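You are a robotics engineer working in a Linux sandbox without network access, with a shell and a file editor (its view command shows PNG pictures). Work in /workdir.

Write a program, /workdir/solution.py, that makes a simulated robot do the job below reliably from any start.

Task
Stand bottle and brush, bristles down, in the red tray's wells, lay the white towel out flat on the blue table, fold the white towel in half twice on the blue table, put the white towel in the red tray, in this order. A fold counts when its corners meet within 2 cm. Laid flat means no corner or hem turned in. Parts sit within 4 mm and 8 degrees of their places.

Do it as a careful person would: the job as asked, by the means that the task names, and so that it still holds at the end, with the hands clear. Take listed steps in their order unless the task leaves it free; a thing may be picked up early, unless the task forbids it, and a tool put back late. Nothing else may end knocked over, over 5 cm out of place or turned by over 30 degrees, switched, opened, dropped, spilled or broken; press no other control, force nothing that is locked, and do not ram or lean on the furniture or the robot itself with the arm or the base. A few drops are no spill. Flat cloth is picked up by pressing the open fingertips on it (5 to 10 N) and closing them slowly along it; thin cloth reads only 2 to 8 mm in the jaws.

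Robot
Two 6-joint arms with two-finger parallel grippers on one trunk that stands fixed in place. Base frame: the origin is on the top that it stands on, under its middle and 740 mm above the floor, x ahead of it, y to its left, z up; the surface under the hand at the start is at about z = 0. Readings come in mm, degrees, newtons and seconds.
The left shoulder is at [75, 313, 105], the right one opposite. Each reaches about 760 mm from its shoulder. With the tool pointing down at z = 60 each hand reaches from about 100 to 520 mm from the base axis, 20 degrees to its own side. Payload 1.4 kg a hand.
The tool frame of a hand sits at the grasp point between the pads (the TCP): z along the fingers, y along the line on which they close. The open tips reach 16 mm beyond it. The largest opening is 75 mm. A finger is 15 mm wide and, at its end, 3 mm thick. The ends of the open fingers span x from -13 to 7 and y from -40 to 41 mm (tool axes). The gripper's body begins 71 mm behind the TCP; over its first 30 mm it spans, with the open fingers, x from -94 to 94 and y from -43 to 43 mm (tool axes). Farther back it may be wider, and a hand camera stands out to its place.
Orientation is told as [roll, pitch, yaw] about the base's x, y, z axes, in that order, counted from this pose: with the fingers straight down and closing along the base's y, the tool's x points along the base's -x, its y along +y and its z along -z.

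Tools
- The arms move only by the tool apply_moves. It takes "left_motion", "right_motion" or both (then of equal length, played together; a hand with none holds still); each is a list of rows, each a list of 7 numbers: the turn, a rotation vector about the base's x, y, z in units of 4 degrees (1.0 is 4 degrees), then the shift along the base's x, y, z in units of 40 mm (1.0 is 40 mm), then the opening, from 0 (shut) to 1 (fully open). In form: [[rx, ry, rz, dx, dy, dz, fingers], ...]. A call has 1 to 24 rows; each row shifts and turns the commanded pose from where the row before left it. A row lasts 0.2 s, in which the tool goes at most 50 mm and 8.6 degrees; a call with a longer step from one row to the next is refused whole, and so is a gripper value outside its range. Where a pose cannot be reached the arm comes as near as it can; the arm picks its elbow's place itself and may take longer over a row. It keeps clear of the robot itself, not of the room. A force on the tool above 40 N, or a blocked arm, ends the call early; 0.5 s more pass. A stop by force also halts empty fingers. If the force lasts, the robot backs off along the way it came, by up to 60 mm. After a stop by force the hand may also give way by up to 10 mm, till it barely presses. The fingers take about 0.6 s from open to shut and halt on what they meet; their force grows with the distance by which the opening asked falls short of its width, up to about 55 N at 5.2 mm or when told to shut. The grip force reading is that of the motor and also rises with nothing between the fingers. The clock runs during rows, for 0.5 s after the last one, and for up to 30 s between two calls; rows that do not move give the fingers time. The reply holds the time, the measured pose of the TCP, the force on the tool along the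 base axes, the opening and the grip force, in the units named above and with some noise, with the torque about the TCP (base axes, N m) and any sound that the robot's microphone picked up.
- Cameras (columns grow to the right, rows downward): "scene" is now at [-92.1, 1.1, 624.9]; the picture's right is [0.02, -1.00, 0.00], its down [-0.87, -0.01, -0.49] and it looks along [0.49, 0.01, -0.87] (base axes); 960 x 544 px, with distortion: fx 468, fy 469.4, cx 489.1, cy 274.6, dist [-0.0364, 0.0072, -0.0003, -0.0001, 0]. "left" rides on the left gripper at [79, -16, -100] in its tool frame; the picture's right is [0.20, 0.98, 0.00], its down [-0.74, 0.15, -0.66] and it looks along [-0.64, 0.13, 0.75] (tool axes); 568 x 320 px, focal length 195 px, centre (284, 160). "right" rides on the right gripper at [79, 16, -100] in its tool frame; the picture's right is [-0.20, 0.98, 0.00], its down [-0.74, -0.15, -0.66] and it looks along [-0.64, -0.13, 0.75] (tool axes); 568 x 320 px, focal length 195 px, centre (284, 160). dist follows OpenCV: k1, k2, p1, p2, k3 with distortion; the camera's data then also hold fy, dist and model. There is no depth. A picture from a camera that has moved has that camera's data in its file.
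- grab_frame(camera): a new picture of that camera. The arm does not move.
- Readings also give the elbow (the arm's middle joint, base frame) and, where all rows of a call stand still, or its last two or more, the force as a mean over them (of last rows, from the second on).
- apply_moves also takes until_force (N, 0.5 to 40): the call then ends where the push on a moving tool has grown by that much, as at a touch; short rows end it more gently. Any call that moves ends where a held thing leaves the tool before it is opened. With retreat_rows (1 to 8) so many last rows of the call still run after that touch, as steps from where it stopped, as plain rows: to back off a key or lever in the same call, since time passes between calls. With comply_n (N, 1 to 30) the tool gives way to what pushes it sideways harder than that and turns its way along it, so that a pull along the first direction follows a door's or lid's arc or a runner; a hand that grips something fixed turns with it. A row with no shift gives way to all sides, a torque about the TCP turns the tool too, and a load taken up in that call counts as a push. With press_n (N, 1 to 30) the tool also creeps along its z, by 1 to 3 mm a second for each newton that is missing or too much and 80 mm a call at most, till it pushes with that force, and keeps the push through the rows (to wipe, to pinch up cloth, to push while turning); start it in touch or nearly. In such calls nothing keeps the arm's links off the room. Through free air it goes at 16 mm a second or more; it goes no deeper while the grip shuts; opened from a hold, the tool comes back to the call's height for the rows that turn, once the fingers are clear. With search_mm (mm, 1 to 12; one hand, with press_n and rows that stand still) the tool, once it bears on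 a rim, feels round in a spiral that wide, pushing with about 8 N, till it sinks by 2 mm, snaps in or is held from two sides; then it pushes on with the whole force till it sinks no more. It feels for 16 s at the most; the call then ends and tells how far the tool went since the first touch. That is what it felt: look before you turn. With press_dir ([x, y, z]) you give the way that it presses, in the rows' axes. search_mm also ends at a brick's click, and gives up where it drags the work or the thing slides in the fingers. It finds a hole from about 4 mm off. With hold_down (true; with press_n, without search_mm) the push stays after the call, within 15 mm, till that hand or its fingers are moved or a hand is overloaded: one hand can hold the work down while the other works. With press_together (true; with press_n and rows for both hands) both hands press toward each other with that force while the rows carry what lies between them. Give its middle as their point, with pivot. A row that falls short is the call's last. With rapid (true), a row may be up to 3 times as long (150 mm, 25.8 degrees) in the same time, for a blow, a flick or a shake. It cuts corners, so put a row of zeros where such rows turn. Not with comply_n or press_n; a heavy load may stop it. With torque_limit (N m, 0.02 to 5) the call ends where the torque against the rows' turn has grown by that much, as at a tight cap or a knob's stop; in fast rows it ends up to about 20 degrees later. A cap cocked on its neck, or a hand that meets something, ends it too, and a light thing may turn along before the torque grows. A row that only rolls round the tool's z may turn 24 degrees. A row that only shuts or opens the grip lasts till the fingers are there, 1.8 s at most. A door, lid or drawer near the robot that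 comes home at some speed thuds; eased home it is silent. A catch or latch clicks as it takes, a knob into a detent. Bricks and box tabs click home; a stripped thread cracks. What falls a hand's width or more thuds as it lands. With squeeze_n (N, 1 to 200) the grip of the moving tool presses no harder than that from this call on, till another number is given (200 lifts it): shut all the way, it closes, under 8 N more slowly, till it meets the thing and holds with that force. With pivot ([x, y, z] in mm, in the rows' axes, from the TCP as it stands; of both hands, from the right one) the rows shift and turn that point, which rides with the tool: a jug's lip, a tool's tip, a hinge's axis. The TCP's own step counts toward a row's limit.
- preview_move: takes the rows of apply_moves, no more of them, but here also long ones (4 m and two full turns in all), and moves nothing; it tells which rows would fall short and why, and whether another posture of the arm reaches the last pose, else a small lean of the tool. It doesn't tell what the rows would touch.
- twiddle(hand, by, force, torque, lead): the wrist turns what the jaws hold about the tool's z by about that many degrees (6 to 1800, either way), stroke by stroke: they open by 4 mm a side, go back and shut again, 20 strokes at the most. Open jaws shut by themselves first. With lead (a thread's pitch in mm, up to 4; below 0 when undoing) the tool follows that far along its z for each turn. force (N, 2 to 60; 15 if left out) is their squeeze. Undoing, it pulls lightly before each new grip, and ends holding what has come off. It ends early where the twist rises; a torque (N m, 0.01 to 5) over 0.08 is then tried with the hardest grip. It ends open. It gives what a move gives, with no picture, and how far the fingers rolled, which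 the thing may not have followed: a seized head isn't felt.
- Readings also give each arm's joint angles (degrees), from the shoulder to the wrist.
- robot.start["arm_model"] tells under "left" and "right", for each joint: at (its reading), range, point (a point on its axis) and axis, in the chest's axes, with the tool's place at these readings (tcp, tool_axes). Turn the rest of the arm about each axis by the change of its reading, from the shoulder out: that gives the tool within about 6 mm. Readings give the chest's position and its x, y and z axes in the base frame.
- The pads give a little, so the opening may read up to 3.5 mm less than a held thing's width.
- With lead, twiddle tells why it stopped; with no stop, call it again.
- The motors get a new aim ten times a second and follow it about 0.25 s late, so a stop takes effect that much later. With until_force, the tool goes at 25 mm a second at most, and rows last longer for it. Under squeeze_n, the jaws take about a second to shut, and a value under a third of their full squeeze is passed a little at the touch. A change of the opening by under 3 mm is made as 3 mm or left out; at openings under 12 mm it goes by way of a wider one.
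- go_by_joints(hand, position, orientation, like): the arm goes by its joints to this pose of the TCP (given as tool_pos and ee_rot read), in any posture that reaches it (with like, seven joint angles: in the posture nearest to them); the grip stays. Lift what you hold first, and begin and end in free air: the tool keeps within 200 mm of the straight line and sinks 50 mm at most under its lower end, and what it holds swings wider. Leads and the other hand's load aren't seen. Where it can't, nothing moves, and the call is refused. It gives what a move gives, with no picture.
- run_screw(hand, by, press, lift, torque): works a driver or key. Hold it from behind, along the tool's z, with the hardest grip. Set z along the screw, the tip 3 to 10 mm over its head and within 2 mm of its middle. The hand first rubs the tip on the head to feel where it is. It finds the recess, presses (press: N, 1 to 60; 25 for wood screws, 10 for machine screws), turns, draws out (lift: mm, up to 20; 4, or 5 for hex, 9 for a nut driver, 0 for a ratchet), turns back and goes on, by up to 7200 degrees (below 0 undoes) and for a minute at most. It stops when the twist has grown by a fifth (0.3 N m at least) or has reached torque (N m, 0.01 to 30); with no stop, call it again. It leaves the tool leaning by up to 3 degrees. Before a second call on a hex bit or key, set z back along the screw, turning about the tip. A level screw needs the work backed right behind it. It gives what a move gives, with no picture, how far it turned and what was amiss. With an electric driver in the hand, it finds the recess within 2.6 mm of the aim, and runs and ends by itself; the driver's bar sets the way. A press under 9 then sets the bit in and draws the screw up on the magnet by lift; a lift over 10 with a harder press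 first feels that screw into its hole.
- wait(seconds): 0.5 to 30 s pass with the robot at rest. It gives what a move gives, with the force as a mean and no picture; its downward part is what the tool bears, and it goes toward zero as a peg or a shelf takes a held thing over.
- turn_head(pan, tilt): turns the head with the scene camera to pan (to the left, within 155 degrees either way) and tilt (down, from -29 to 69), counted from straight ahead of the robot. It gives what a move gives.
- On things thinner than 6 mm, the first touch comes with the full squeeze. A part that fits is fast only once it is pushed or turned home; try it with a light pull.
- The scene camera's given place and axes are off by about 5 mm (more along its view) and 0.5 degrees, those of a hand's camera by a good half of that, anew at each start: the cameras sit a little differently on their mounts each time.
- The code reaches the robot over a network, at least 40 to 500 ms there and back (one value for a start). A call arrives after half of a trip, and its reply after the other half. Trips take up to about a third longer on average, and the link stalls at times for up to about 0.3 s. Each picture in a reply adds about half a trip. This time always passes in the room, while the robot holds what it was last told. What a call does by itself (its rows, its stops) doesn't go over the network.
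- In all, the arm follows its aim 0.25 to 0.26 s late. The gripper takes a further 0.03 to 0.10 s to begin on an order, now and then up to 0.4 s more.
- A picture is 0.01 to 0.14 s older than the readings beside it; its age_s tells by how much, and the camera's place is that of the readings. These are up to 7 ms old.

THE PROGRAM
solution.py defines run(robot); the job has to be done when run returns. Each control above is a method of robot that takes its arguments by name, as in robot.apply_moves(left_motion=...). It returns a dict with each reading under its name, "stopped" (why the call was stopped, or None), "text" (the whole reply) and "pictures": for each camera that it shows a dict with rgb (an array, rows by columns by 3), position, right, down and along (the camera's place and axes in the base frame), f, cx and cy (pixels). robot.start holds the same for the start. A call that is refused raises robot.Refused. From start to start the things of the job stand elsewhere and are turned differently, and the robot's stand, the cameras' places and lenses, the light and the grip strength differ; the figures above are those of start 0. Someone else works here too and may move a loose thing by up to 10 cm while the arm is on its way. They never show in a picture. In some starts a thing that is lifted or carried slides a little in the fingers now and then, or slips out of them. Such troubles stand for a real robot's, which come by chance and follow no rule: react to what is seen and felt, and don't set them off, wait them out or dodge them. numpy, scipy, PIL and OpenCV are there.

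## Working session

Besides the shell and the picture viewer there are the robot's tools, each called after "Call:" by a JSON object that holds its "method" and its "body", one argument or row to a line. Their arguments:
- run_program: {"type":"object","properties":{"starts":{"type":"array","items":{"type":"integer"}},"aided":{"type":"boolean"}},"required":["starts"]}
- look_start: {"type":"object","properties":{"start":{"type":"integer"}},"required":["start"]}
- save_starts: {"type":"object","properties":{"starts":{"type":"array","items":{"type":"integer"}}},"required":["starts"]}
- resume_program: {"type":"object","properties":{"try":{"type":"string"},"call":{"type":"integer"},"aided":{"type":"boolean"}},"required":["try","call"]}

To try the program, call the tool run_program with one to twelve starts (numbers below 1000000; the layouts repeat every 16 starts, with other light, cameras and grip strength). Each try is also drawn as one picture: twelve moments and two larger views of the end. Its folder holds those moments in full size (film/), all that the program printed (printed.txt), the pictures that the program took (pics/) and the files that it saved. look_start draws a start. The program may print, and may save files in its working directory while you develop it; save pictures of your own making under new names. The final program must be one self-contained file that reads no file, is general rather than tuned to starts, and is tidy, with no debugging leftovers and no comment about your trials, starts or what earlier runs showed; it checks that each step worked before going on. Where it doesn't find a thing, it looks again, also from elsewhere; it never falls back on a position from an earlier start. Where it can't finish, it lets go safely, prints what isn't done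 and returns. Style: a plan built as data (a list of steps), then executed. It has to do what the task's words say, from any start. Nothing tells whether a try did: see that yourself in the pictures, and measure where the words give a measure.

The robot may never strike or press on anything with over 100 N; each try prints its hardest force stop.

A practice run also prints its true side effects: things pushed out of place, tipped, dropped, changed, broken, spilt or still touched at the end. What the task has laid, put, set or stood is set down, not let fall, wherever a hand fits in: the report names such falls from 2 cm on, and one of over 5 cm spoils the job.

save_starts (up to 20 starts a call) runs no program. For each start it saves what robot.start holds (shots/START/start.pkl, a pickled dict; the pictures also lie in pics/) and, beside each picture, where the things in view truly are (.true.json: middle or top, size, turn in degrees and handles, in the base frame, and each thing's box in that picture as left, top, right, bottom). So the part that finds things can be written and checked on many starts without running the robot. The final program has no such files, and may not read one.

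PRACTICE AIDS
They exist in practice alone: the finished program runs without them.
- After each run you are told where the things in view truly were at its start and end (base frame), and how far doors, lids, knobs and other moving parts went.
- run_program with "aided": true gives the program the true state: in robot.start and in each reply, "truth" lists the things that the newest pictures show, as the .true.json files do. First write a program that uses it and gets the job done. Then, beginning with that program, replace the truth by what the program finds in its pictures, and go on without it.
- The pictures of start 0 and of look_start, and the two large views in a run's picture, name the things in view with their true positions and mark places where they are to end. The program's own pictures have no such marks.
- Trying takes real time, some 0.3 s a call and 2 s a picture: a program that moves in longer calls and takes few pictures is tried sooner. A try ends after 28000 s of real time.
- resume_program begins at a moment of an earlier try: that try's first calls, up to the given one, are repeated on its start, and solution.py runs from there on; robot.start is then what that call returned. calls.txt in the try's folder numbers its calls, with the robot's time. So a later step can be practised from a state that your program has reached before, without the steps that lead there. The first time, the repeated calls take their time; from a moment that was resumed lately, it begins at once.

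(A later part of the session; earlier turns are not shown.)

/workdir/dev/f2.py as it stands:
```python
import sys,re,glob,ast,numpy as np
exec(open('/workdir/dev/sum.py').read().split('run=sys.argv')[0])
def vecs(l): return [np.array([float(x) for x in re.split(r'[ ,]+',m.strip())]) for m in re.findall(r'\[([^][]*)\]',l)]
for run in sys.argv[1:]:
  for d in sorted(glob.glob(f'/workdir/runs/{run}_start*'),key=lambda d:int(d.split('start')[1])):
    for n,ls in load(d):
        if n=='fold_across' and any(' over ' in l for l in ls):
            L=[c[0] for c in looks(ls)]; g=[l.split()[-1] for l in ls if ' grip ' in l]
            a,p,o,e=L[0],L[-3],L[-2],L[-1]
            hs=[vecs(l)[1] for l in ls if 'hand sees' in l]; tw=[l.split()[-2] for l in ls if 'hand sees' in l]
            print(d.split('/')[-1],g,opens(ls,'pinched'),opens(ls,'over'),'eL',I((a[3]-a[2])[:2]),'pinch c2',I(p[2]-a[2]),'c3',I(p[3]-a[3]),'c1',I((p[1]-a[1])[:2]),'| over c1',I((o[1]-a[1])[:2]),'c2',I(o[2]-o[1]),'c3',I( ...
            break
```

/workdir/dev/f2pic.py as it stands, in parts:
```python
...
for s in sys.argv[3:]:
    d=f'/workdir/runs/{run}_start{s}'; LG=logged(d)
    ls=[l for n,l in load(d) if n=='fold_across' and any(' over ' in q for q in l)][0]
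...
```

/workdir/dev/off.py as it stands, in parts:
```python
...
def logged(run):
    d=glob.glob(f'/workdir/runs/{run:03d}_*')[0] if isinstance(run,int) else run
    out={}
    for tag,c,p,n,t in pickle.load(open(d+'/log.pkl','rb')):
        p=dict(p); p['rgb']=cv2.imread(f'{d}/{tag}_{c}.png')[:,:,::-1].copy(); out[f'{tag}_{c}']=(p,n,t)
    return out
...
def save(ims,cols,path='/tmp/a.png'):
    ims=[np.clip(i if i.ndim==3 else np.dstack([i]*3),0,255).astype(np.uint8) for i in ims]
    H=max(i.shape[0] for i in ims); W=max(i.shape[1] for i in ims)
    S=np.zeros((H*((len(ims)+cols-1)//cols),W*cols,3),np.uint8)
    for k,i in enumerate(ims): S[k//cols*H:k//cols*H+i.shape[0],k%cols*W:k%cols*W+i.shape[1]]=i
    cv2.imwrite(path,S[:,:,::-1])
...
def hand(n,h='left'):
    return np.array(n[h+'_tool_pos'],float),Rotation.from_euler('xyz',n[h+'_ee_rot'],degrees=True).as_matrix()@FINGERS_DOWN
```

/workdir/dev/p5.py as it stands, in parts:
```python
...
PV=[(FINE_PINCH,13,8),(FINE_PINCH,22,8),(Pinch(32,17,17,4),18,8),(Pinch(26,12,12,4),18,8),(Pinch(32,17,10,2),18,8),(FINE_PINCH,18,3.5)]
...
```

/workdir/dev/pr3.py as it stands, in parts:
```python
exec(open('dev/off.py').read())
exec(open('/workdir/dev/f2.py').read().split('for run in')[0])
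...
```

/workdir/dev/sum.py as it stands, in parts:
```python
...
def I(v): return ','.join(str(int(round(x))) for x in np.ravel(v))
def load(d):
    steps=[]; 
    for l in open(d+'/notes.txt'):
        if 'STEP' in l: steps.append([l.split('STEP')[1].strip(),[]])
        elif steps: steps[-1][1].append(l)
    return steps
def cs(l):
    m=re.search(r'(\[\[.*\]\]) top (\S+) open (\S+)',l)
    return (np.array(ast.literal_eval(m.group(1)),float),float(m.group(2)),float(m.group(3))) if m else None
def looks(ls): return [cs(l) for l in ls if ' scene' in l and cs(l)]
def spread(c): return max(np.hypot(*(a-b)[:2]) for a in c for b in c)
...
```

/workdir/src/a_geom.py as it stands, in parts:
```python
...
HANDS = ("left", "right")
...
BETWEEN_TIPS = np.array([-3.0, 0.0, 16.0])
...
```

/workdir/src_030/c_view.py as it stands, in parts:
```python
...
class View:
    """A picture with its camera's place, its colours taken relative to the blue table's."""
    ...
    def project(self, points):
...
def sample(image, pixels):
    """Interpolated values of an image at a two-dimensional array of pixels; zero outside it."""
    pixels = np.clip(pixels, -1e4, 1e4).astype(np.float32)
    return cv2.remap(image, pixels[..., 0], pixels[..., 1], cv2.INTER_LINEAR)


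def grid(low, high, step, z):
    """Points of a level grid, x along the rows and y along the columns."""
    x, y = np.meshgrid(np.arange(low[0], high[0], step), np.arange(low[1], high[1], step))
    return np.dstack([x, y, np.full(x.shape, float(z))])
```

Call:
{"method": "run_program", "body": {
  "starts": [32,34,35,37,38,39,40,41,46,47],
  "aided": true
}}

```text
start 32: the program ran to its end; ended at 1290 s after 975 calls; force stops 0; side effects: none; picture: runs/032_start32/film.png
truly, at the start (base frame, mm): green spotter bottle middle [471.0, 396.0, 62.0], turned 180.0 degrees; tamping brush middle [511.0, 201.0, 53.0], turned -144.0 degrees; white towel middle [343.0, -215.0, 9.0], its own corners [[350.0, -307.0, 9.0], [555.0, -96.0, 18.0], [234.0, -71.0, 3.0], [179.0, -355.0, 3.0]], 67% lying open; blue table top [265.0, 10.0, 0.0], turned -90.0 degrees; red tray top [265.0, 168.0, 4.0], turned 90.0 degrees; red tray middle [265.0, 200.0, 18.0], turned 90.0 degrees; red carpet disc middle [291.0, -570.0, 24.0], turned 90.0 degrees; blue carpet disc middle [237.0, -570.0, 24.0], turned 90.0 degrees; clear press plate middle [255.0, 830.0, 20.0], turned 90.0 degrees; disc stand middle [210.0, -570.0, 9.0], turned 90.0 degrees; clear press plate middle [165.0, 830.0, 20.0], turned 90.0 degrees; green carpet disc middle [183.0, -570.0, 24.0], turned 90.0 degrees; plate board middle [165.0, 830.0, 9.0], turned 90.0 degrees; collecting vial middle [300.0, -665.0, 28.0], turned 90.0 degrees; yellow carpet disc middle [129.0, -570.0, 24.0], turned 90.0 degrees; collecting vial middle [248.0, -665.0, 28.0], turned 90.0 degrees
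truly, at the end (base frame, mm): green spotter bottle middle [221.0, 331.0, 66.0], turned -149.0 degrees; tamping brush middle [311.0, 332.0, 57.0], turned -90.0 degrees; white towel middle [265.0, -336.0, 13.0], its own corners [[329.0, -442.0, 10.0], [332.0, -435.0, 5.0], [333.0, -433.0, 25.0], [337.0, -441.0, 17.0]], 28% lying open; blue table top [265.0, 10.0, 0.0], turned -90.0 degrees; red tray top [265.0, 168.0, 4.0], turned 90.0 degrees; red carpet disc middle [291.0, -570.0, 24.0], turned 90.0 degrees; blue carpet disc middle [237.0, -570.0, 24.0], turned 90.0 degrees; disc stand middle [210.0, -570.0, 9.0], turned 90.0 degrees; green carpet disc middle [183.0, -570.0, 24.0], turned 90.0 degrees; yellow carpet disc middle [129.0, -570.0, 24.0], turned 90.0 degrees; collecting vial middle [300.0, -665.0, 28.0], turned 90.0 degrees; collecting vial middle [248.0, -665.0, 28.0], turned 90.0 degrees; collecting vial middle [196.0, -665.0, 28.0], turned 90.0 degrees; collecting vial middle [144.0, -665.0, 28.0], turned 90.0 degrees; white extractor lid middle [65.0, -745.0, 21.0], turned 90.0 degrees; residue extractor middle [222.0, -860.0, 46.0], turned 90.0 degrees
check failed: lay the towel out flat

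start 34: the program ran to its end; ended at 1357 s after 1024 calls; force stops 0; side effects: none; picture: runs/032_start34/film.png
truly, at the start (base frame, mm): green spotter bottle middle [456.0, 115.0, 62.0], turned 118.0 degrees; tamping brush middle [476.0, 297.0, 53.0], turned 25.0 degrees; white towel middle [354.0, -200.0, 9.0], its own corners [[397.0, -282.0, 9.0], [503.0, -8.0, 18.0], [198.0, -110.0, 3.0], [258.0, -394.0, 3.0]], 67% lying open; blue table top [265.0, 10.0, 0.0], turned -90.0 degrees; red tray top [265.0, 168.0, 4.0], turned 90.0 degrees; red tray middle [265.0, 200.0, 18.0], turned 90.0 degrees; red carpet disc middle [291.0, -570.0, 24.0], turned 90.0 degrees; blue carpet disc middle [237.0, -570.0, 24.0], turned 90.0 degrees; disc stand middle [210.0, -570.0, 9.0], turned 90.0 degrees; green carpet disc middle [183.0, -570.0, 24.0], turned 90.0 degrees; collecting vial middle [300.0, -665.0, 28.0], turned 90.0 degrees; yellow carpet disc middle [129.0, -570.0, 24.0], turned 90.0 degrees; collecting vial middle [248.0, -665.0, 28.0], turned 90.0 degrees; collecting vial middle [196.0, -665.0, 28.0], turned 90.0 degrees
truly, at the end (base frame, mm): green spotter bottle middle [221.0, 331.0, 66.0], turned 61.0 degrees; tamping brush middle [311.0, 331.0, 57.0], turned 90.0 degrees; white towel middle [258.0, -350.0, 12.0], its own corners [[317.0, -442.0, 8.0], [322.0, -446.0, 3.0], [331.0, -457.0, 17.0], [322.0, -465.0, 5.0]], 30% lying open; blue table top [265.0, 10.0, 0.0], turned -90.0 degrees; red tray top [265.0, 167.0, 4.0], turned 90.0 degrees; red carpet disc middle [291.0, -570.0, 24.0], turned 90.0 degrees; blue carpet disc middle [237.0, -570.0, 24.0], turned 90.0 degrees; disc stand middle [210.0, -570.0,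 9.0], turned 90.0 degrees; green carpet disc middle [183.0, -570.0, 24.0], turned 90.0 degrees; yellow carpet disc middle [129.0, -570.0, 24.0], turned 90.0 degrees; collecting vial middle [248.0, -665.0, 28.0], turned 90.0 degrees; collecting vial middle [300.0, -665.0, 28.0], turned 90.0 degrees; collecting vial middle [196.0, -665.0, 28.0], turned 90.0 degrees; clear press plate middle [75.0, 830.0, 20.0], turned 90.0 degrees; collecting vial middle [144.0, -665.0, 28.0], turned 90.0 degrees; plate board middle [165.0, 830.0, 9.0], turned 90.0 degrees
stand the bottle in its well: the bottle was stopped on its way
check failed: stand the bottle in its well
check failed: lay the towel out flat

start 35: the program ran to its end; ended at 1366 s after 924 calls; force stops 0; side effects: none; picture: runs/032_start35/film.png
truly, at the start (base frame, mm): green spotter bottle middle [426.0, 75.0, 62.0], turned -162.0 degrees; tamping brush middle [414.0, 279.0, 53.0], turned -138.0 degrees; white towel middle [285.0, -236.0, 9.0], its own corners [[341.0, -310.0, 9.0], [401.0, -22.0, 18.0], [116.0, -173.0, 3.0], [222.0, -443.0, 3.0]], 67% lying open; blue table top [265.0, 10.0, 0.0], turned -90.0 degrees; red tray top [265.0, 168.0, 4.0], turned 90.0 degrees; red tray middle [265.0, 200.0, 18.0], turned 90.0 degrees; red carpet disc middle [291.0, -570.0, 24.0], turned 90.0 degrees; blue carpet disc middle [237.0, -570.0, 24.0], turned 90.0 degrees; disc stand middle [210.0, -570.0, 9.0], turned 90.0 degrees; green carpet disc middle [183.0, -570.0, 24.0], turned 90.0 degrees; collecting vial middle [300.0, -665.0, 28.0], turned 90.0 degrees; yellow carpet disc middle [129.0, -570.0, 24.0], turned 90.0 degrees; collecting vial middle [248.0, -665.0, 28.0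], turned 90.0 degrees; collecting vial middle [196.0, -665.0, 28.0], turned 90.0 degrees
truly, at the end (base frame, mm): green spotter bottle middle [220.0, 330.0, 66.0], turned -175.0 degrees; tamping brush middle [311.0, 331.0, 57.0], turned -90.0 degrees; white towel middle [267.0, -338.0, 12.0], its own corners [[326.0, -434.0, 9.0], [330.0, -434.0, 3.0], [337.0, -444.0, 20.0], [330.0, -450.0, 10.0]], 29% lying open; blue table top [265.0, 10.0, 0.0], turned -90.0 degrees; red tray top [265.0, 168.0, 4.0], turned 90.0 degrees; blue carpet disc middle [237.0, -570.0, 24.0], turned 90.0 degrees; red carpet disc middle [291.0, -570.0, 24.0], turned 90.0 degrees; green carpet disc middle [183.0, -570.0, 24.0], turned 90.0 degrees; disc stand middle [210.0, -570.0, 9.0], turned 90.0 degrees; yellow carpet disc middle [129.0, -570.0, 24.0], turned 90.0 degrees; collecting vial middle [248.0, -665.0, 28.0], turned 90.0 degrees; collecting vial middle [196.0, -665.0, 28.0], turned 90.0 degrees; collecting vial middle [300.0, -665.0, 28.0], turned 90.0 degrees; collecting vial middle [144.0, -665.0, 28.0], turned 90.0 degrees; clear press plate middle [75.0, 830.0, 20.0], turned 90.0 degrees; plate board middle [165.0, 830.0, 9.0], turned 90.0 degrees

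start 37: the program ran to its end; ended at 1430 s after 920 calls; force stops 0; side effects: none; picture: runs/032_start37/film.png
truly, at the start (base frame, mm): green spotter bottle middle [493.0, -15.0, 62.0], turned -85.0 degrees; tamping brush middle [527.0, 221.0, 53.0], turned -32.0 degrees; white towel middle [319.0, -284.0, 9.0], its own corners [[321.0, -377.0, 9.0], [538.0, -178.0, 18.0], [219.0, -135.0, 3.0], [147.0, -416.0, 3.0]], 67% lying open; blue table top [265.0, -40.0, 0.0], turned -90.0 degrees; red tray top [265.0, 118.0, 4.0], turned 90.0 degrees; red tray middle [265.0, 150.0, 18.0], turned 90.0 degrees; red carpet disc middle [291.0, -620.0, 24.0], turned 90.0 degrees; blue carpet disc middle [237.0, -620.0, 24.0], turned 90.0 degrees; disc stand middle [210.0, -620.0, 9.0], turned 90.0 degrees; green carpet disc middle [183.0, -620.0, 24.0], turned 90.0 degrees; yellow carpet disc middle [129.0, -620.0, 24.0], turned 90.0 degrees; collecting vial middle [300.0, -715.0, 28.0], turned 90.0 degrees
truly, at the end (base frame, mm): green spotter bottle middle [220.0, 281.0, 66.0], turned -111.0 degrees; tamping brush middle [310.0, 281.0, 57.0], turned -90.0 degrees; white towel middle [271.0, -376.0, 12.0], its own corners [[338.0, -485.0, 10.0], [336.0, -485.0, 3.0], [341.0, -457.0, 23.0], [333.0, -480.0, 15.0]], 28% lying open; blue table top [265.0, -40.0, 0.0], turned -90.0 degrees; red tray top [265.0, 117.0, 4.0], turned 90.0 degrees; blue carpet disc middle [237.0, -620.0, 24.0], turned 90.0 degrees; red carpet disc middle [291.0, -620.0, 24.0], turned 90.0 degrees; disc stand middle [210.0, -620.0, 9.0], turned 90.0 degrees; green carpet disc middle [183.0, -620.0, 24.0], turned 90.0 degrees; yellow carpet disc middle [129.0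, -620.0, 24.0], turned 90.0 degrees; collecting vial middle [248.0, -715.0, 28.0], turned 90.0 degrees; collecting vial middle [300.0, -715.0, 28.0], turned 90.0 degrees; collecting vial middle [196.0, -715.0, 28.0], turned 90.0 degrees; collecting vial middle [144.0, -715.0, 28.0], turned 90.0 degrees; plate board middle [165.0, 780.0, 9.0], turned 90.0 degrees; clear press plate middle [255.0, 780.0, 20.0], turned 90.0 degrees

start 38: the program ran to its end; ended at 1705 s after 1023 calls; force stops 0; side effects: none; picture: runs/032_start38/film.png
truly, at the start (base frame, mm): green spotter bottle middle [431.0, 157.0, 62.0], turned 112.0 degrees; tamping brush middle [498.0, 232.0, 53.0], turned -131.0 degrees; white towel middle [336.0, -199.0, 9.0], its own corners [[324.0, -291.0, 9.0], [569.0, -129.0, 18.0], [260.0, -36.0, 3.0], [146.0, -302.0, 3.0]], 67% lying open; blue table top [265.0, 10.0, 0.0], turned -90.0 degrees; red tray top [265.0, 168.0, 4.0], turned 90.0 degrees; red tray middle [265.0, 200.0, 18.0], turned 90.0 degrees; red carpet disc middle [291.0, -570.0, 24.0], turned 90.0 degrees; blue carpet disc middle [237.0, -570.0, 24.0], turned 90.0 degrees; disc stand middle [210.0, -570.0, 9.0], turned 90.0 degrees; green carpet disc middle [183.0, -570.0, 24.0], turned 90.0 degrees; collecting vial middle [300.0, -665.0, 28.0], turned 90.0 degrees; yellow carpet disc middle [129.0, -570.0, 24.0], turned 90.0 degrees; collecting vial middle [248.0, -665.0, 28.0], turned 90.0 degrees; collecting vial middle [196.0, -665.0, 28.0], turned 90.0 degrees
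truly, at the end (base frame, mm): green spotter bottle middle [221.0, 332.0, 66.0], turned 93.0 degrees; tamping brush middle [310.0, 331.0, 57.0], turned -90.0 degrees; white towel middle [271.0, -342.0, 12.0], its own corners [[327.0, -438.0, 8.0], [331.0, -433.0, 3.0], [340.0, -440.0, 22.0], [347.0, -448.0, 3.0]], 29% lying open; blue table top [265.0, 10.0, 0.0], turned -90.0 degrees; red tray top [265.0, 168.0, 4.0], turned 90.0 degrees; red carpet disc middle [291.0, -570.0, 24.0], turned 90.0 degrees; blue carpet disc middle [237.0, -570.0, 24.0], turned 90.0 degrees; disc stand middle [210.0, -570.0, 9.0], turned 90.0 degrees; green carpet disc middle [183.0, -570.0, 24.0], turned 90.0 degrees; yellow carpet disc middle [129.0, -570.0, 24.0], turned 90.0 degrees; collecting vial middle [248.0, -665.0, 28.0], turned 90.0 degrees; collecting vial middle [300.0, -665.0, 28.0], turned 90.0 degrees; collecting vial middle [196.0, -665.0, 28.0], turned 90.0 degrees; collecting vial middle [144.0, -665.0, 28.0], turned 90.0 degrees; plate board middle [165.0, 830.0, 9.0], turned 90.0 degrees; white extractor lid middle [65.0, -745.0, 21.0], turned 90.0 degrees
stand the brush in its well: the brush does not go into its well
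lay the towel out flat: the towel is not where it was
check failed: lay the towel out flat

start 39: the program ran to its end; ended at 1415 s after 985 calls; force stops 0; side effects: none; picture: runs/032_start39/film.png
truly, at the start (base frame, mm): green spotter bottle middle [450.0, 3.0, 62.0], turned 151.0 degrees; tamping brush middle [516.0, 230.0, 53.0], turned -33.0 degrees; white towel middle [265.0, -324.0, 9.0], its own corners [[280.0, -415.0, 9.0], [468.0, -189.0, 18.0], [146.0, -188.0, 3.0], [112.0, -476.0, 3.0]], 67% lying open; blue table top [265.0, -90.0, 0.0], turned -90.0 degrees; red tray top [265.0, 68.0, 4.0], turned 90.0 degrees; red tray middle [265.0, 100.0, 18.0], turned 90.0 degrees; red carpet disc middle [291.0, -670.0, 24.0], turned 90.0 degrees; blue carpet disc middle [237.0, -670.0, 24.0], turned 90.0 degrees; disc stand middle [210.0, -670.0, 9.0], turned 90.0 degrees; green carpet disc middle [183.0, -670.0, 24.0], turned 90.0 degrees
truly, at the end (base frame, mm): green spotter bottle middle [223.0, 223.0, 66.0], turned 113.0 degrees; tamping brush middle [313.0, 227.0, 57.0], turned -86.0 degrees; white towel middle [275.0, -409.0, 12.0], its own corners [[335.0, -522.0, 10.0], [327.0, -528.0, 3.0], [339.0, -495.0, 20.0], [333.0, -517.0, 15.0]], 28% lying open; blue table top [265.0, -90.0, 0.0], turned -90.0 degrees; red tray top [275.0, 62.0, 4.0], turned 92.0 degrees; blue carpet disc middle [237.0, -670.0, 24.0], turned 90.0 degrees; red carpet disc middle [291.0, -670.0, 24.0], turned 90.0 degrees; green carpet disc middle [183.0, -670.0, 24.0], turned 90.0 degrees; disc stand middle [210.0, -670.0, 9.0], turned 90.0 degrees; clear press plate middle [75.0, 730.0, 20.0], turned 90.0 degrees; yellow carpet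 disc middle [129.0, -670.0, 24.0], turned 90.0 degrees; plate board middle [165.0, 730.0, 9.0], turned 90.0 degrees; collecting vial middle [248.0, -765.0, 28.0], turned 90.0 degrees; collecting vial middle [300.0, -765.0, 28.0], turned 90.0 degrees; collecting vial middle [196.0, -765.0, 28.0], turned 90.0 degrees; collecting vial middle [144.0, -765.0, 28.0], turned 90.0 degrees

start 40: the program ran to its end; ended at 3203 s after 2010 calls; force stops 0; side effects: none; picture: runs/032_start40/film.png
truly, at the start (base frame, mm): green spotter bottle middle [464.0, 70.0, 62.0], turned -161.0 degrees; tamping brush middle [482.0, 248.0, 53.0], turned 1.0 degrees; white towel middle [281.0, -312.0, 9.0], its own corners [[329.0, -391.0, 9.0], [418.0, -111.0, 18.0], [119.0, -232.0, 3.0], [197.0, -511.0, 3.0]], 66% lying open; blue table top [265.0, -90.0, 0.0], turned -90.0 degrees; red tray top [265.0, 68.0, 4.0], turned 90.0 degrees; red tray middle [265.0, 100.0, 18.0], turned 90.0 degrees; red carpet disc middle [291.0, -670.0, 24.0], turned 90.0 degrees; blue carpet disc middle [237.0, -670.0, 24.0], turned 90.0 degrees; disc stand middle [210.0, -670.0, 9.0], turned 90.0 degrees; green carpet disc middle [183.0, -670.0, 24.0], turned 90.0 degrees
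truly, at the end (base frame, mm): green spotter bottle middle [221.0, 231.0, 66.0], turned -121.0 degrees; tamping brush middle [311.0, 231.0, 57.0], turned -89.0 degrees; white towel middle [259.0, -435.0, 12.0], its own corners [[330.0, -548.0, 4.0], [329.0, -539.0, 11.0], [328.0, -528.0, 17.0], [333.0, -518.0, 22.0]], 26% lying open; blue table top [265.0, -90.0, 0.0], turned -90.0 degrees; red tray top [265.0, 67.0, 4.0], turned 90.0 degrees; blue carpet disc middle [237.0, -670.0, 24.0], turned 90.0 degrees; red carpet disc middle [291.0, -670.0, 24.0], turned 90.0 degrees; green carpet disc middle [183.0, -670.0, 24.0], turned 90.0 degrees; disc stand middle [210.0, -670.0, 9.0], turned 90.0 degrees; yellow carpet disc middle [129.0, -670.0, 24.0], turned 90.0 degrees; clear press plate middle [75.0, 730.0, 20.0], turned 90.0 degrees; collecting vial middle [248.0, -765.0, 28.0], turned 90.0 degrees; collecting vial middle [196.0, -765.0, 28.0], turned 90.0 degrees; collecting vial middle [300.0, -765.0, 28.0], turned 90.0 degrees; collecting vial middle [144.0, -765.0, 28.0], turned 90.0 degrees; plate board middle [165.0, 730.0, 9.0], turned 90.0 degrees

start 41: the program ran to its end; ended at 1499 s after 989 calls; force stops 0; side effects: none; picture: runs/032_start41/film.png
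truly, at the start (base frame, mm): green spotter bottle middle [423.0, 122.0, 62.0], turned -107.0 degrees; tamping brush middle [537.0, 190.0, 53.0], turned 138.0 degrees; white towel middle [300.0, -242.0, 9.0], its own corners [[330.0, -330.0, 9.0], [477.0, -75.0, 18.0], [160.0, -129.0, 3.0], [175.0, -418.0, 3.0]], 66% lying open; blue table top [265.0, 10.0, 0.0], turned -90.0 degrees; red tray top [265.0, 168.0, 4.0], turned 90.0 degrees; red tray middle [265.0, 200.0, 18.0], turned 90.0 degrees; red carpet disc middle [291.0, -570.0, 24.0], turned 90.0 degrees; blue carpet disc middle [237.0, -570.0, 24.0], turned 90.0 degrees; disc stand middle [210.0, -570.0, 9.0], turned 90.0 degrees; green carpet disc middle [183.0, -570.0, 24.0], turned 90.0 degrees; collecting vial middle [300.0, -665.0, 28.0], turned 90.0 degrees; yellow carpet disc middle [129.0, -570.0, 24.0], turned 90.0 degrees; collecting vial middle [248.0, -665.0, 28.0], turned 90.0 degrees; collecting vial middle [196.0, -665.0, 28.0], turned 90.0 degrees
truly, at the end (base frame, mm): green spotter bottle middle [221.0, 331.0, 66.0], turned -125.0 degrees; tamping brush middle [311.0, 332.0, 57.0], turned 90.0 degrees; white towel middle [259.0, -337.0, 13.0], its own corners [[327.0, -441.0, 8.0], [314.0, -439.0, 3.0], [330.0, -432.0, 22.0], [334.0, -440.0, 13.0]], 27% lying open; blue table top [265.0, 10.0, 0.0], turned -90.0 degrees; red tray top [265.0, 167.0, 4.0], turned 90.0 degrees; red carpet disc middle [291.0, -570.0, 24.0], turned 90.0 degrees; blue carpet disc middle [237.0, -570.0, 24.0], turned 90.0 degrees; disc stand middle [210.0, -570.0, 9.0], turned 90.0 degrees; green carpet disc middle [183.0, -570.0, 24.0], turned 90.0 degrees; yellow carpet disc middle [129.0, -570.0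, 24.0], turned 90.0 degrees; collecting vial middle [248.0, -665.0, 28.0], turned 90.0 degrees; collecting vial middle [300.0, -665.0, 28.0], turned 90.0 degrees; collecting vial middle [196.0, -665.0, 28.0], turned 90.0 degrees; collecting vial middle [144.0, -665.0, 28.0], turned 90.0 degrees; clear press plate middle [75.0, 830.0, 20.0], turned 90.0 degrees; plate board middle [165.0, 830.0, 9.0], turned 90.0 degrees

start 46: the program ran to its end; ended at 1636 s after 987 calls; force stops 0; side effects: none; picture: runs/032_start46/film.png
truly, at the start (base frame, mm): green spotter bottle middle [414.0, 442.0, 62.0], turned -119.0 degrees; tamping brush middle [508.0, 315.0, 53.0], turned 20.0 degrees; white towel middle [238.0, -129.0, 9.0], its own corners [[279.0, -212.0, 9.0], [391.0, 60.0, 18.0], [83.0, -36.0, 3.0], [138.0, -321.0, 3.0]], 67% lying open; blue table top [265.0, 60.0, 0.0], turned -90.0 degrees; red tray top [265.0, 218.0, 4.0], turned 90.0 degrees; red carpet disc middle [291.0, -520.0, 24.0], turned 90.0 degrees; red tray middle [265.0, 250.0, 18.0], turned 90.0 degrees; blue carpet disc middle [237.0, -520.0, 24.0], turned 90.0 degrees; disc stand middle [210.0, -520.0, 9.0], turned 90.0 degrees; green carpet disc middle [183.0, -520.0, 24.0], turned 90.0 degrees; collecting vial middle [300.0, -615.0, 28.0], turned 90.0 degrees; yellow carpet disc middle [129.0, -520.0, 24.0], turned 90.0 degrees; collecting vial middle [248.0, -615.0, 28.0], turned 90.0 degrees; clear press plate middle [165.0, 880.0, 20.0], turned 90.0 degrees; clear press plate middle [255.0, 880.0, 20.0], turned 90.0 degrees; plate board middle [165.0, 880.0, 9.0], turned 90.0 degrees
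truly, at the end (base frame, mm): green spotter bottle middle [221.0, 382.0, 66.0], turned -80.0 degrees; tamping brush middle [311.0, 381.0, 57.0], turned 90.0 degrees; white towel middle [267.0, -253.0, 12.0], its own corners [[325.0, -361.0, 9.0], [332.0, -360.0, 3.0], [333.0, -342.0, 25.0], [330.0, -363.0, 17.0]], 27% lying open; blue table top [265.0, 60.0, 0.0], turned -90.0 degrees; red tray top [265.0, 218.0, 4.0], turned 90.0 degrees; blue carpet disc middle [237.0, -520.0, 24.0], turned 90.0 degrees; red carpet disc middle [291.0, -520.0, 24.0], turned 90.0 degrees; green carpet disc middle [183.0, -520.0, 24.0], turned 90.0 degrees; disc stand middle [210.0, -520.0, 9.0], turned 90.0 degrees; yellow carpet disc middle [129.0, -520.0, 24.0], turned 90.0 degrees; collecting vial middle [248.0, -615.0, 28.0], turned 90.0 degrees; collecting vial middle [300.0, -615.0, 28.0], turned 90.0 degrees; collecting vial middle [196.0, -615.0, 28.0], turned 90.0 degrees; collecting vial middle [144.0, -615.0, 28.0], turned 90.0 degrees; clear press plate middle [75.0, 880.0, 20.0], turned 90.0 degrees; plate board middle [165.0, 880.0, 9.0], turned 90.0 degrees
check failed: lay the towel out flat

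start 47: the program ran to its end; ended at 1551 s after 1003 calls; force stops 0; side effects: none; picture: runs/032_start47/film.png
truly, at the start (base frame, mm): green spotter bottle middle [537.0, 229.0, 62.0], turned -44.0 degrees; tamping brush middle [499.0, 307.0, 53.0], turned 177.0 degrees; white towel middle [246.0, -147.0, 9.0], its own corners [[295.0, -226.0, 9.0], [380.0, 56.0, 18.0], [83.0, -69.0, 3.0], [165.0, -348.0, 3.0]], 67% lying open; blue table top [265.0, 110.0, 0.0], turned -90.0 degrees; red tray top [265.0, 268.0, 4.0], turned 90.0 degrees; red tray middle [265.0, 300.0, 18.0], turned 90.0 degrees; red carpet disc middle [291.0, -470.0, 24.0], turned 90.0 degrees; disc stand middle [210.0, -470.0, 9.0], turned 90.0 degrees; green carpet disc middle [183.0, -470.0, 24.0], turned 90.0 degrees; collecting vial middle [300.0, -565.0, 28.0], turned 90.0 degrees; collecting vial middle [248.0, -565.0, 28.0], turned 90.0 degrees; yellow carpet disc middle [129.0, -470.0, 24.0], turned 90.0 degrees; collecting vial middle [196.0, -565.0, 28.0], turned 90.0 degrees; collecting vial middle [144.0, -565.0, 28.0], turned 90.0 degrees
truly, at the end (base frame, mm): green spotter bottle middle [221.0, 432.0, 66.0], turned -53.0 degrees; tamping brush middle [311.0, 430.0, 57.0], turned 90.0 degrees; white towel middle [266.0, -242.0, 13.0], its own corners [[336.0, -336.0, 9.0], [341.0, -334.0, 3.0], [327.0, -346.0, 18.0], [332.0, -348.0, 10.0]], 28% lying open; blue table top [265.0, 110.0, 0.0], turned -90.0 degrees; red tray top [265.0, 268.0, 4.0], turned 90.0 degrees; blue carpet disc middle [237.0, -470.0, 24.0], turned 90.0 degrees; red carpet disc middle [291.0, -470.0, 24.0], turned 90.0 degrees; green carpet disc middle [183.0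, -470.0, 24.0], turned 90.0 degrees; disc stand middle [210.0, -470.0, 9.0], turned 90.0 degrees; yellow carpet disc middle [129.0, -470.0, 24.0], turned 90.0 degrees; collecting vial middle [248.0, -565.0, 28.0], turned 90.0 degrees; collecting vial middle [300.0, -565.0, 28.0], turned 90.0 degrees; collecting vial middle [196.0, -565.0, 28.0], turned 90.0 degrees; collecting vial middle [144.0, -565.0, 28.0], turned 90.0 degrees; clear press plate middle [75.0, 930.0, 20.0], turned 90.0 degrees; white extractor lid middle [65.0, -645.0, 21.0], turned 90.0 degrees
lay the towel out flat: the towel is not in the fingers
check failed: lay the towel out flat
```

```bash
cd /workdir && cat > dev/fv.py <<'E'
exec(open('/workdir/dev/f2.py').read().split('for run in')[0])
import collections
R=collections.defaultdict(list); tab=collections.defaultdict(dict)
for d in sorted(glob.glob(f'/workdir/runs/{sys.argv[1]}_start*')):
    for n,ls in load(d):
        if n!='fold_trials': continue
        s=d.split('start')[1]; g=[l.split()[-1] for l in ls if ' grip ' in l][0]; a=looks(ls)[0][0]
        ids=np.argsort(a[:,1]); bot=sorted(ids[:2],key=lambda i:a[i,2]); top=sorted(ids[2:],key=lambda i:a[i,2])
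        idx=[i for i,l in enumerate(ls) if ' FV ' in l]
        for i,j in zip(idx,idx[1:]+[len(ls)]):
            v=int(ls[i].split()[-1]); L=[c[0] for c in looks(ls[i:j])]
            m=L[2][top].mean(0)-L[2][bot].mean(0); sl=(L[2]-L[0])[bot].mean(0); dd=L[2][top[0]]-L[2][top[1]]
            R[v,g].append(np.r_[m,sl[:2],dd[:2]]); tab[s,g][v]=f"{I(m)}/{I(sl[1])}"
            if len(L)>3: tab[s,g][9]=f"end(v{v}) {I(L[3][top].mean(0)-L[3][bot].mean(0))} d {I((L[3][top[0]]-L[3][top[1]])[:2])} S{spread(L[3]):.0f} eL {I((a[top[1]]-a[top[0]])[:2])}"
for k in sorted(tab,key=lambda k:k[::-1]): print(*k,*[tab[k][v].ljust(15) for v in sorted(tab[k])])
for k in sorted(R,key=lambda k:k[::-1]): x=np.array(R[k]); print(k,len(x),'mean',I(x.mean(0)),'sd',I(x.std(0)))
E
python3 dev/fv.py 032
```

```text
35 70 -7,14,22/-2     -18,7,46/0      -27,-13,30/0    -9,-10,26/0     -26,38,56/0     -6,2,26/-1      end(v1) 6,-13,9 d 7,6 S16 eL -3,-10
37 70 -4,18,16/-4     -22,-6,11/2     -22,-6,22/1     -22,-4,5/0      -20,4,30/0      -12,2,13/-2     end(v0) 0,16,12 d 8,23 S28 eL -7,1
39 70 -16,48,50/-2    -22,23,53/0     -24,28,54/0     -16,0,34/0      -22,40,50/1     -13,20,37/-1    end(v0) 5,19,11 d 6,22 S35 eL -1,-3
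40 70 -1,32,12/-4     -5,6,14/0       -14,12,42/0     -6,6,10/0       -6,5,11/0       1,20,12/-4      end(v5) 1,20,12 d 5,10 S30 eL -1,-8
46 70 -12,49,43/-1    -11,24,44/1     -18,28,44/5     -12,20,44/1     -4,46,36/1      -11,32,45/-2    end(v5) 3,8,15 d 3,21 S21 eL -1,-9
47 70 -11,19,22/-4    -16,-6,24/-1    -19,-2,48/0     -22,-11,18/0    -30,-12,24/1    -14,4,18/-5     end(v1) -9,-12,8 d -5,2 S18 eL 1,-15
32 90 4,24,23/-8      -8,-2,29/0      -16,6,39/5      -4,-6,22/1      -16,20,35/4     -1,8,24/-4      end(v5) 4,2,14 d -4,8 S10 eL 3,-9
34 90 6,20,26/-1      2,4,30/1        -3,8,44/0       -2,-4,26/1      -4,24,40/0      2,8,28/-2       end(v4) 7,-17,6 d 9,8 S24 eL -6,-10
38 90 2,26,23/-6      -6,-1,28/1      -15,-9,34/8     -8,-4,20/1      -8,10,35/1      -2,10,26/-2     end(v4) 14,-8,7 d -7,8 S22 eL 8,-12
41 90 6,24,30/-4      -1,8,40/0       -1,6,42/0       6,-2,28/1       -3,15,42/2      8,15,32/-6      end(v5) 12,4,12 d -4,8 S20 eL 2,-10
(0, '70') 6 mean -8,30,28,0,-3,2,8 sd 5,14,14,1,1,11,8
(1, '70') 6 mean -16,8,32,0,0,-2,19 sd 6,12,17,2,1,15,11
(2, '70') 6 mean -21,8,40,-1,1,8,19 sd 4,16,11,2,2,15,15
(3, '70') 6 mean -14,0,23,0,0,10,14 sd 6,11,14,1,0,12,6
(4, '70') 6 mean -18,20,34,1,1,4,20 sd 10,22,15,3,0,8,14
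(5, '70') 6 mean -9,13,25,1,-3,4,10 sd 5,11,12,1,2,11,7
(0, '90') 4 mean 5,24,25,-3,-5,-11,14 sd 2,2,3,2,2,6,4
(1, '90') 4 mean -3,2,32,0,1,-13,19 sd 4,4,4,1,0,6,6
(2, '90') 4 mean -9,3,40,1,4,-12,15 sd 7,7,4,1,3,5,14
(3, '90') 4 mean -2,-4,24,0,1,-6,17 sd 5,2,3,0,0,7,2
(4, '90') 4 mean -8,17,38,2,2,-15,19 sd 5,5,3,2,1,5,14
(5, '90') 4 mean 2,10,28,0,-4,-10,14 sd 4,3,3,0,1,7,3
```

```bash
cd /workdir && cat > dev/fvpic.py <<'E'
exec(open('dev/off.py').read())
exec(open('/workdir/dev/f2.py').read().split('for run in')[0])
run=sys.argv[1]; ims=[]
for s in sys.argv[4:]:
    d=f'/workdir/runs/{run}_start{s}'; LG=logged(d)
    ls=[l for n,l in load(d) if n==sys.argv[2]][-1]
    tags=[l.split()[2]+'_scene' for l in ls if ' look ' in l and ' scene' in l]
    c=looks(ls)[-1][0]; c1=c[np.argmin(c[:,2])]
    for k in sys.argv[3].split(','):
        v=View(LG[tags[int(k)]][0]); g=grid(c1+[-175,-45,0],c1+[55,235,0],1,8).transpose(1,0,2)[::-1,::-1]
        im=np.dstack([sample(v.rgb[...,j],v.project(g)) for j in range(3)]); m=np.percentile(im,90); im=np.clip((im/m)**2.2*215,0,255)
        im=np.ascontiguousarray(im); cv2.putText(im,s,(5,20),0,.6,(255,255,0),2); ims.append(im)
save(ims,5)
E
python3 dev/fvpic.py 032 fold_trials -1 32 34 38 41 35 37 39 40 46 47 && cp /tmp/a.png /tmp/b.png
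cat > dev/pv.py <<'E'
exec(open('dev/off.py').read())
exec(open('/workdir/dev/f2.py').read().split('for run in')[0])
S=[]
for d in sorted(glob.glob(f'/workdir/runs/032_start*')):
    LG=logged(d)
    for n,ls in load(d):
        if n!='pinch_trials': continue
        idx=[i for i,l in enumerate(ls) if ' PV ' in l]
        for i,j in zip(idx,idx[1:]+[len(ls)]):
            q=ls[i:j]; v=int(q[0].split()[-1])
            fail=[l for l in q if 'PVFAIL' in l]
            if not any('RAISED' in l for l in q): S.append(dict(v=v,fail=fail[0][14:].strip(),s=d[-2:],h='x',n=sum('pinched' in l for l in q))); continue
            a=looks(ls[:i])[-1][0]; k=[i for i,l in enumerate(q) if 'PULLED' in l][0]; k2=[i for i,l in enumerate(q) if 'RAISED' in l][0]
            p=cs(q[k-1])[0]; u=cs(q[k+3])[0]
            order=np.argsort(a[:,0]); near=sorted(order[:2],key=lambda i:-a[i,1]); far=sorted(order[2:],key=lambda i:-a[i,1])
            for m,h in enumerate(HANDS):
                N,F=near[m],far[m]; kp=[i for i,l in enumerate(q) if 'pinched '+h[0].upper() in l][0]
                get=lambda l:LG[l.split()[2]+'_'+h]
                S.append(dict(v=v,s=d[-2:],h=h,fail=None,F=(p-a)[F,0],short=(a[F]-a[N]-u[F]+u[N])[0],N=(p-a)[N],op=float(re.findall(r' o(\S+)',q[kp])[0]),pics=[get(q[kp+1]),get(q[k+1+m]),get(q[k2+1+m])]))
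pickle.dump(S,open('/tmp/pv.pkl','wb'))
for v in range(6):
    print('variant',v,'fails',[(x['s'],x['n'],x['fail'][-18:]) for x in S if x['v']==v and x['fail']])
    for h in HANDS:
        X=sorted([x for x in S if x['v']==v and x['h']==h],key=lambda x:x['short'])
        print('  ',h[0],'short',I([x['short'] for x in X]),' F',I([x['F'] for x in X]),' op>3.2:',sum(x['op']>3.2 for x in X))
E
python3 dev/pv.py
```

```text
variant 0 fails []
   l short 6,6,8,8,8,10,10,11,12,12,12,12,14,14,14,15,15,16,16,21  F -1,1,-3,-1,-5,-2,-5,-7,-3,-7,-3,-2,-7,-5,-3,-7,-4,-7,-6,-9  op>3.2: 0
   r short 6,9,9,10,10,10,11,11,12,12,13,13,13,14,15,15,17,17,18,25  F -6,-2,-4,-5,-8,-6,-7,-4,-5,-5,-7,-8,-8,-3,-9,-6,-10,-17,-9,-12  op>3.2: 1
variant 1 fails [('46', 2, ' carried the towel')]
   l short 3,7,8,8,9,10,10,11,11,11,12,12,13,13,13,14,16,16,19  F 2,-2,-4,-1,-3,-1,-2,-2,-7,-4,-8,-4,-10,-8,-6,-7,-11,-8,-7  op>3.2: 0
   r short 1,3,5,5,5,6,10,10,11,11,12,12,13,13,14,27,30,31,37  F -5,-3,-2,-6,2,-2,-3,-5,-6,-6,-6,-6,-7,-8,-5,-23,-20,-10,-17  op>3.2: 2
variant 2 fails [('37', 1, 'not in the fingers')]
   l short 6,8,8,9,10,10,10,10,10,11,11,11,12,12,12,13,14,14,16  F 1,-1,0,0,0,-10,-7,1,-2,-1,0,-4,0,0,0,1,-1,-5,1  op>3.2: 0
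   r short 4,4,4,4,6,6,6,6,7,8,9,10,10,11,12,13,13,13,14  F -2,-1,0,-6,2,-2,-2,-11,0,-2,-1,-3,-3,1,-1,0,-1,-6,-1  op>3.2: 0
variant 3 fails [('37', 1, 'not in the fingers'), ('46', 2, ' carried the towel')]
   l short 7,7,7,9,9,10,10,10,10,11,11,11,11,12,13,14,14,16  F -2,-1,-2,-1,-4,-5,-11,-6,-4,-2,0,-9,-1,-5,-14,-6,-7,-10  op>3.2: 0
   r short -6,7,7,8,8,9,9,11,11,11,12,13,13,13,13,15,15,24  F -6,-9,-1,-5,-6,-4,-5,-4,-5,-6,-4,-6,-3,-3,-6,-4,-5,-15  op>3.2: 0
variant 4 fails []
   l short 5,8,9,9,9,11,11,11,11,11,11,11,12,12,14,15,15,16,20,22  F 0,0,2,-2,-1,-2,-9,-6,-2,-10,-3,-5,0,-2,-10,-2,-5,-5,-11,-7  op>3.2: 0
   r short 5,5,7,7,8,9,9,11,11,11,12,12,13,14,14,16,19,29,31,31  F -1,-12,-2,-1,0,-1,-3,-5,-5,-8,-2,-2,-7,-9,-6,-7,-3,-12,-28,-22  op>3.2: 0
variant 5 fails []
   l short 7,7,7,7,9,10,11,12,13,14,14,14,15,15,15,16,17,22,24,26  F 0,-4,-1,0,-2,-3,2,-6,0,-6,-10,-3,-4,-5,-7,-5,-4,-14,-11,-13  op>3.2: 3
   r short 9,9,9,11,11,12,12,12,12,13,13,13,13,14,15,28,28,28,29,33  F -3,-4,-5,-9,-5,-9,-5,-8,-5,-7,-7,-2,-5,-6,-7,-13,-16,-15,-14,-27  op>3.2: 2
```

```bash
cd /workdir && cat > dev/pv2.py <<'E'
exec(open('dev/off.py').read())
S=pickle.load(open('/tmp/pv.pkl','rb')); ims=[]
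for spec in sys.argv[2:]:
  for x in sorted([x for x in S if x['v']==int(spec[0]) and x['h'][0]==spec[1]],key=lambda x:x['short']):
    p,nw,t=x['pics'][int(sys.argv[1])]; v=View(p); pos,R=hand(nw,x['h'])
    c=v.project(pos+R@BETWEEN_TIPS).astype(int)
    im=p['rgb'][c[1]-70:c[1]+25,c[0]-45:c[0]+45].astype(np.float32); im=np.clip(im/np.percentile(im,97),0,1)**1.6*255
    im=np.ascontiguousarray(cv2.resize(im,None,fx=1.6,fy=1.6,interpolation=cv2.INTER_CUBIC))
    cv2.putText(im,f"v{x['v']} {x['s']} {x['short']:.0f}",(3,145),0,.5,(255,0,0),2); ims.append(im)
  while len(ims)%10: ims.append(im*0)
save(ims,10)
E
python3 dev/pv2.py 2 2r 0r 2l && echo ok
```

```text
ok
```

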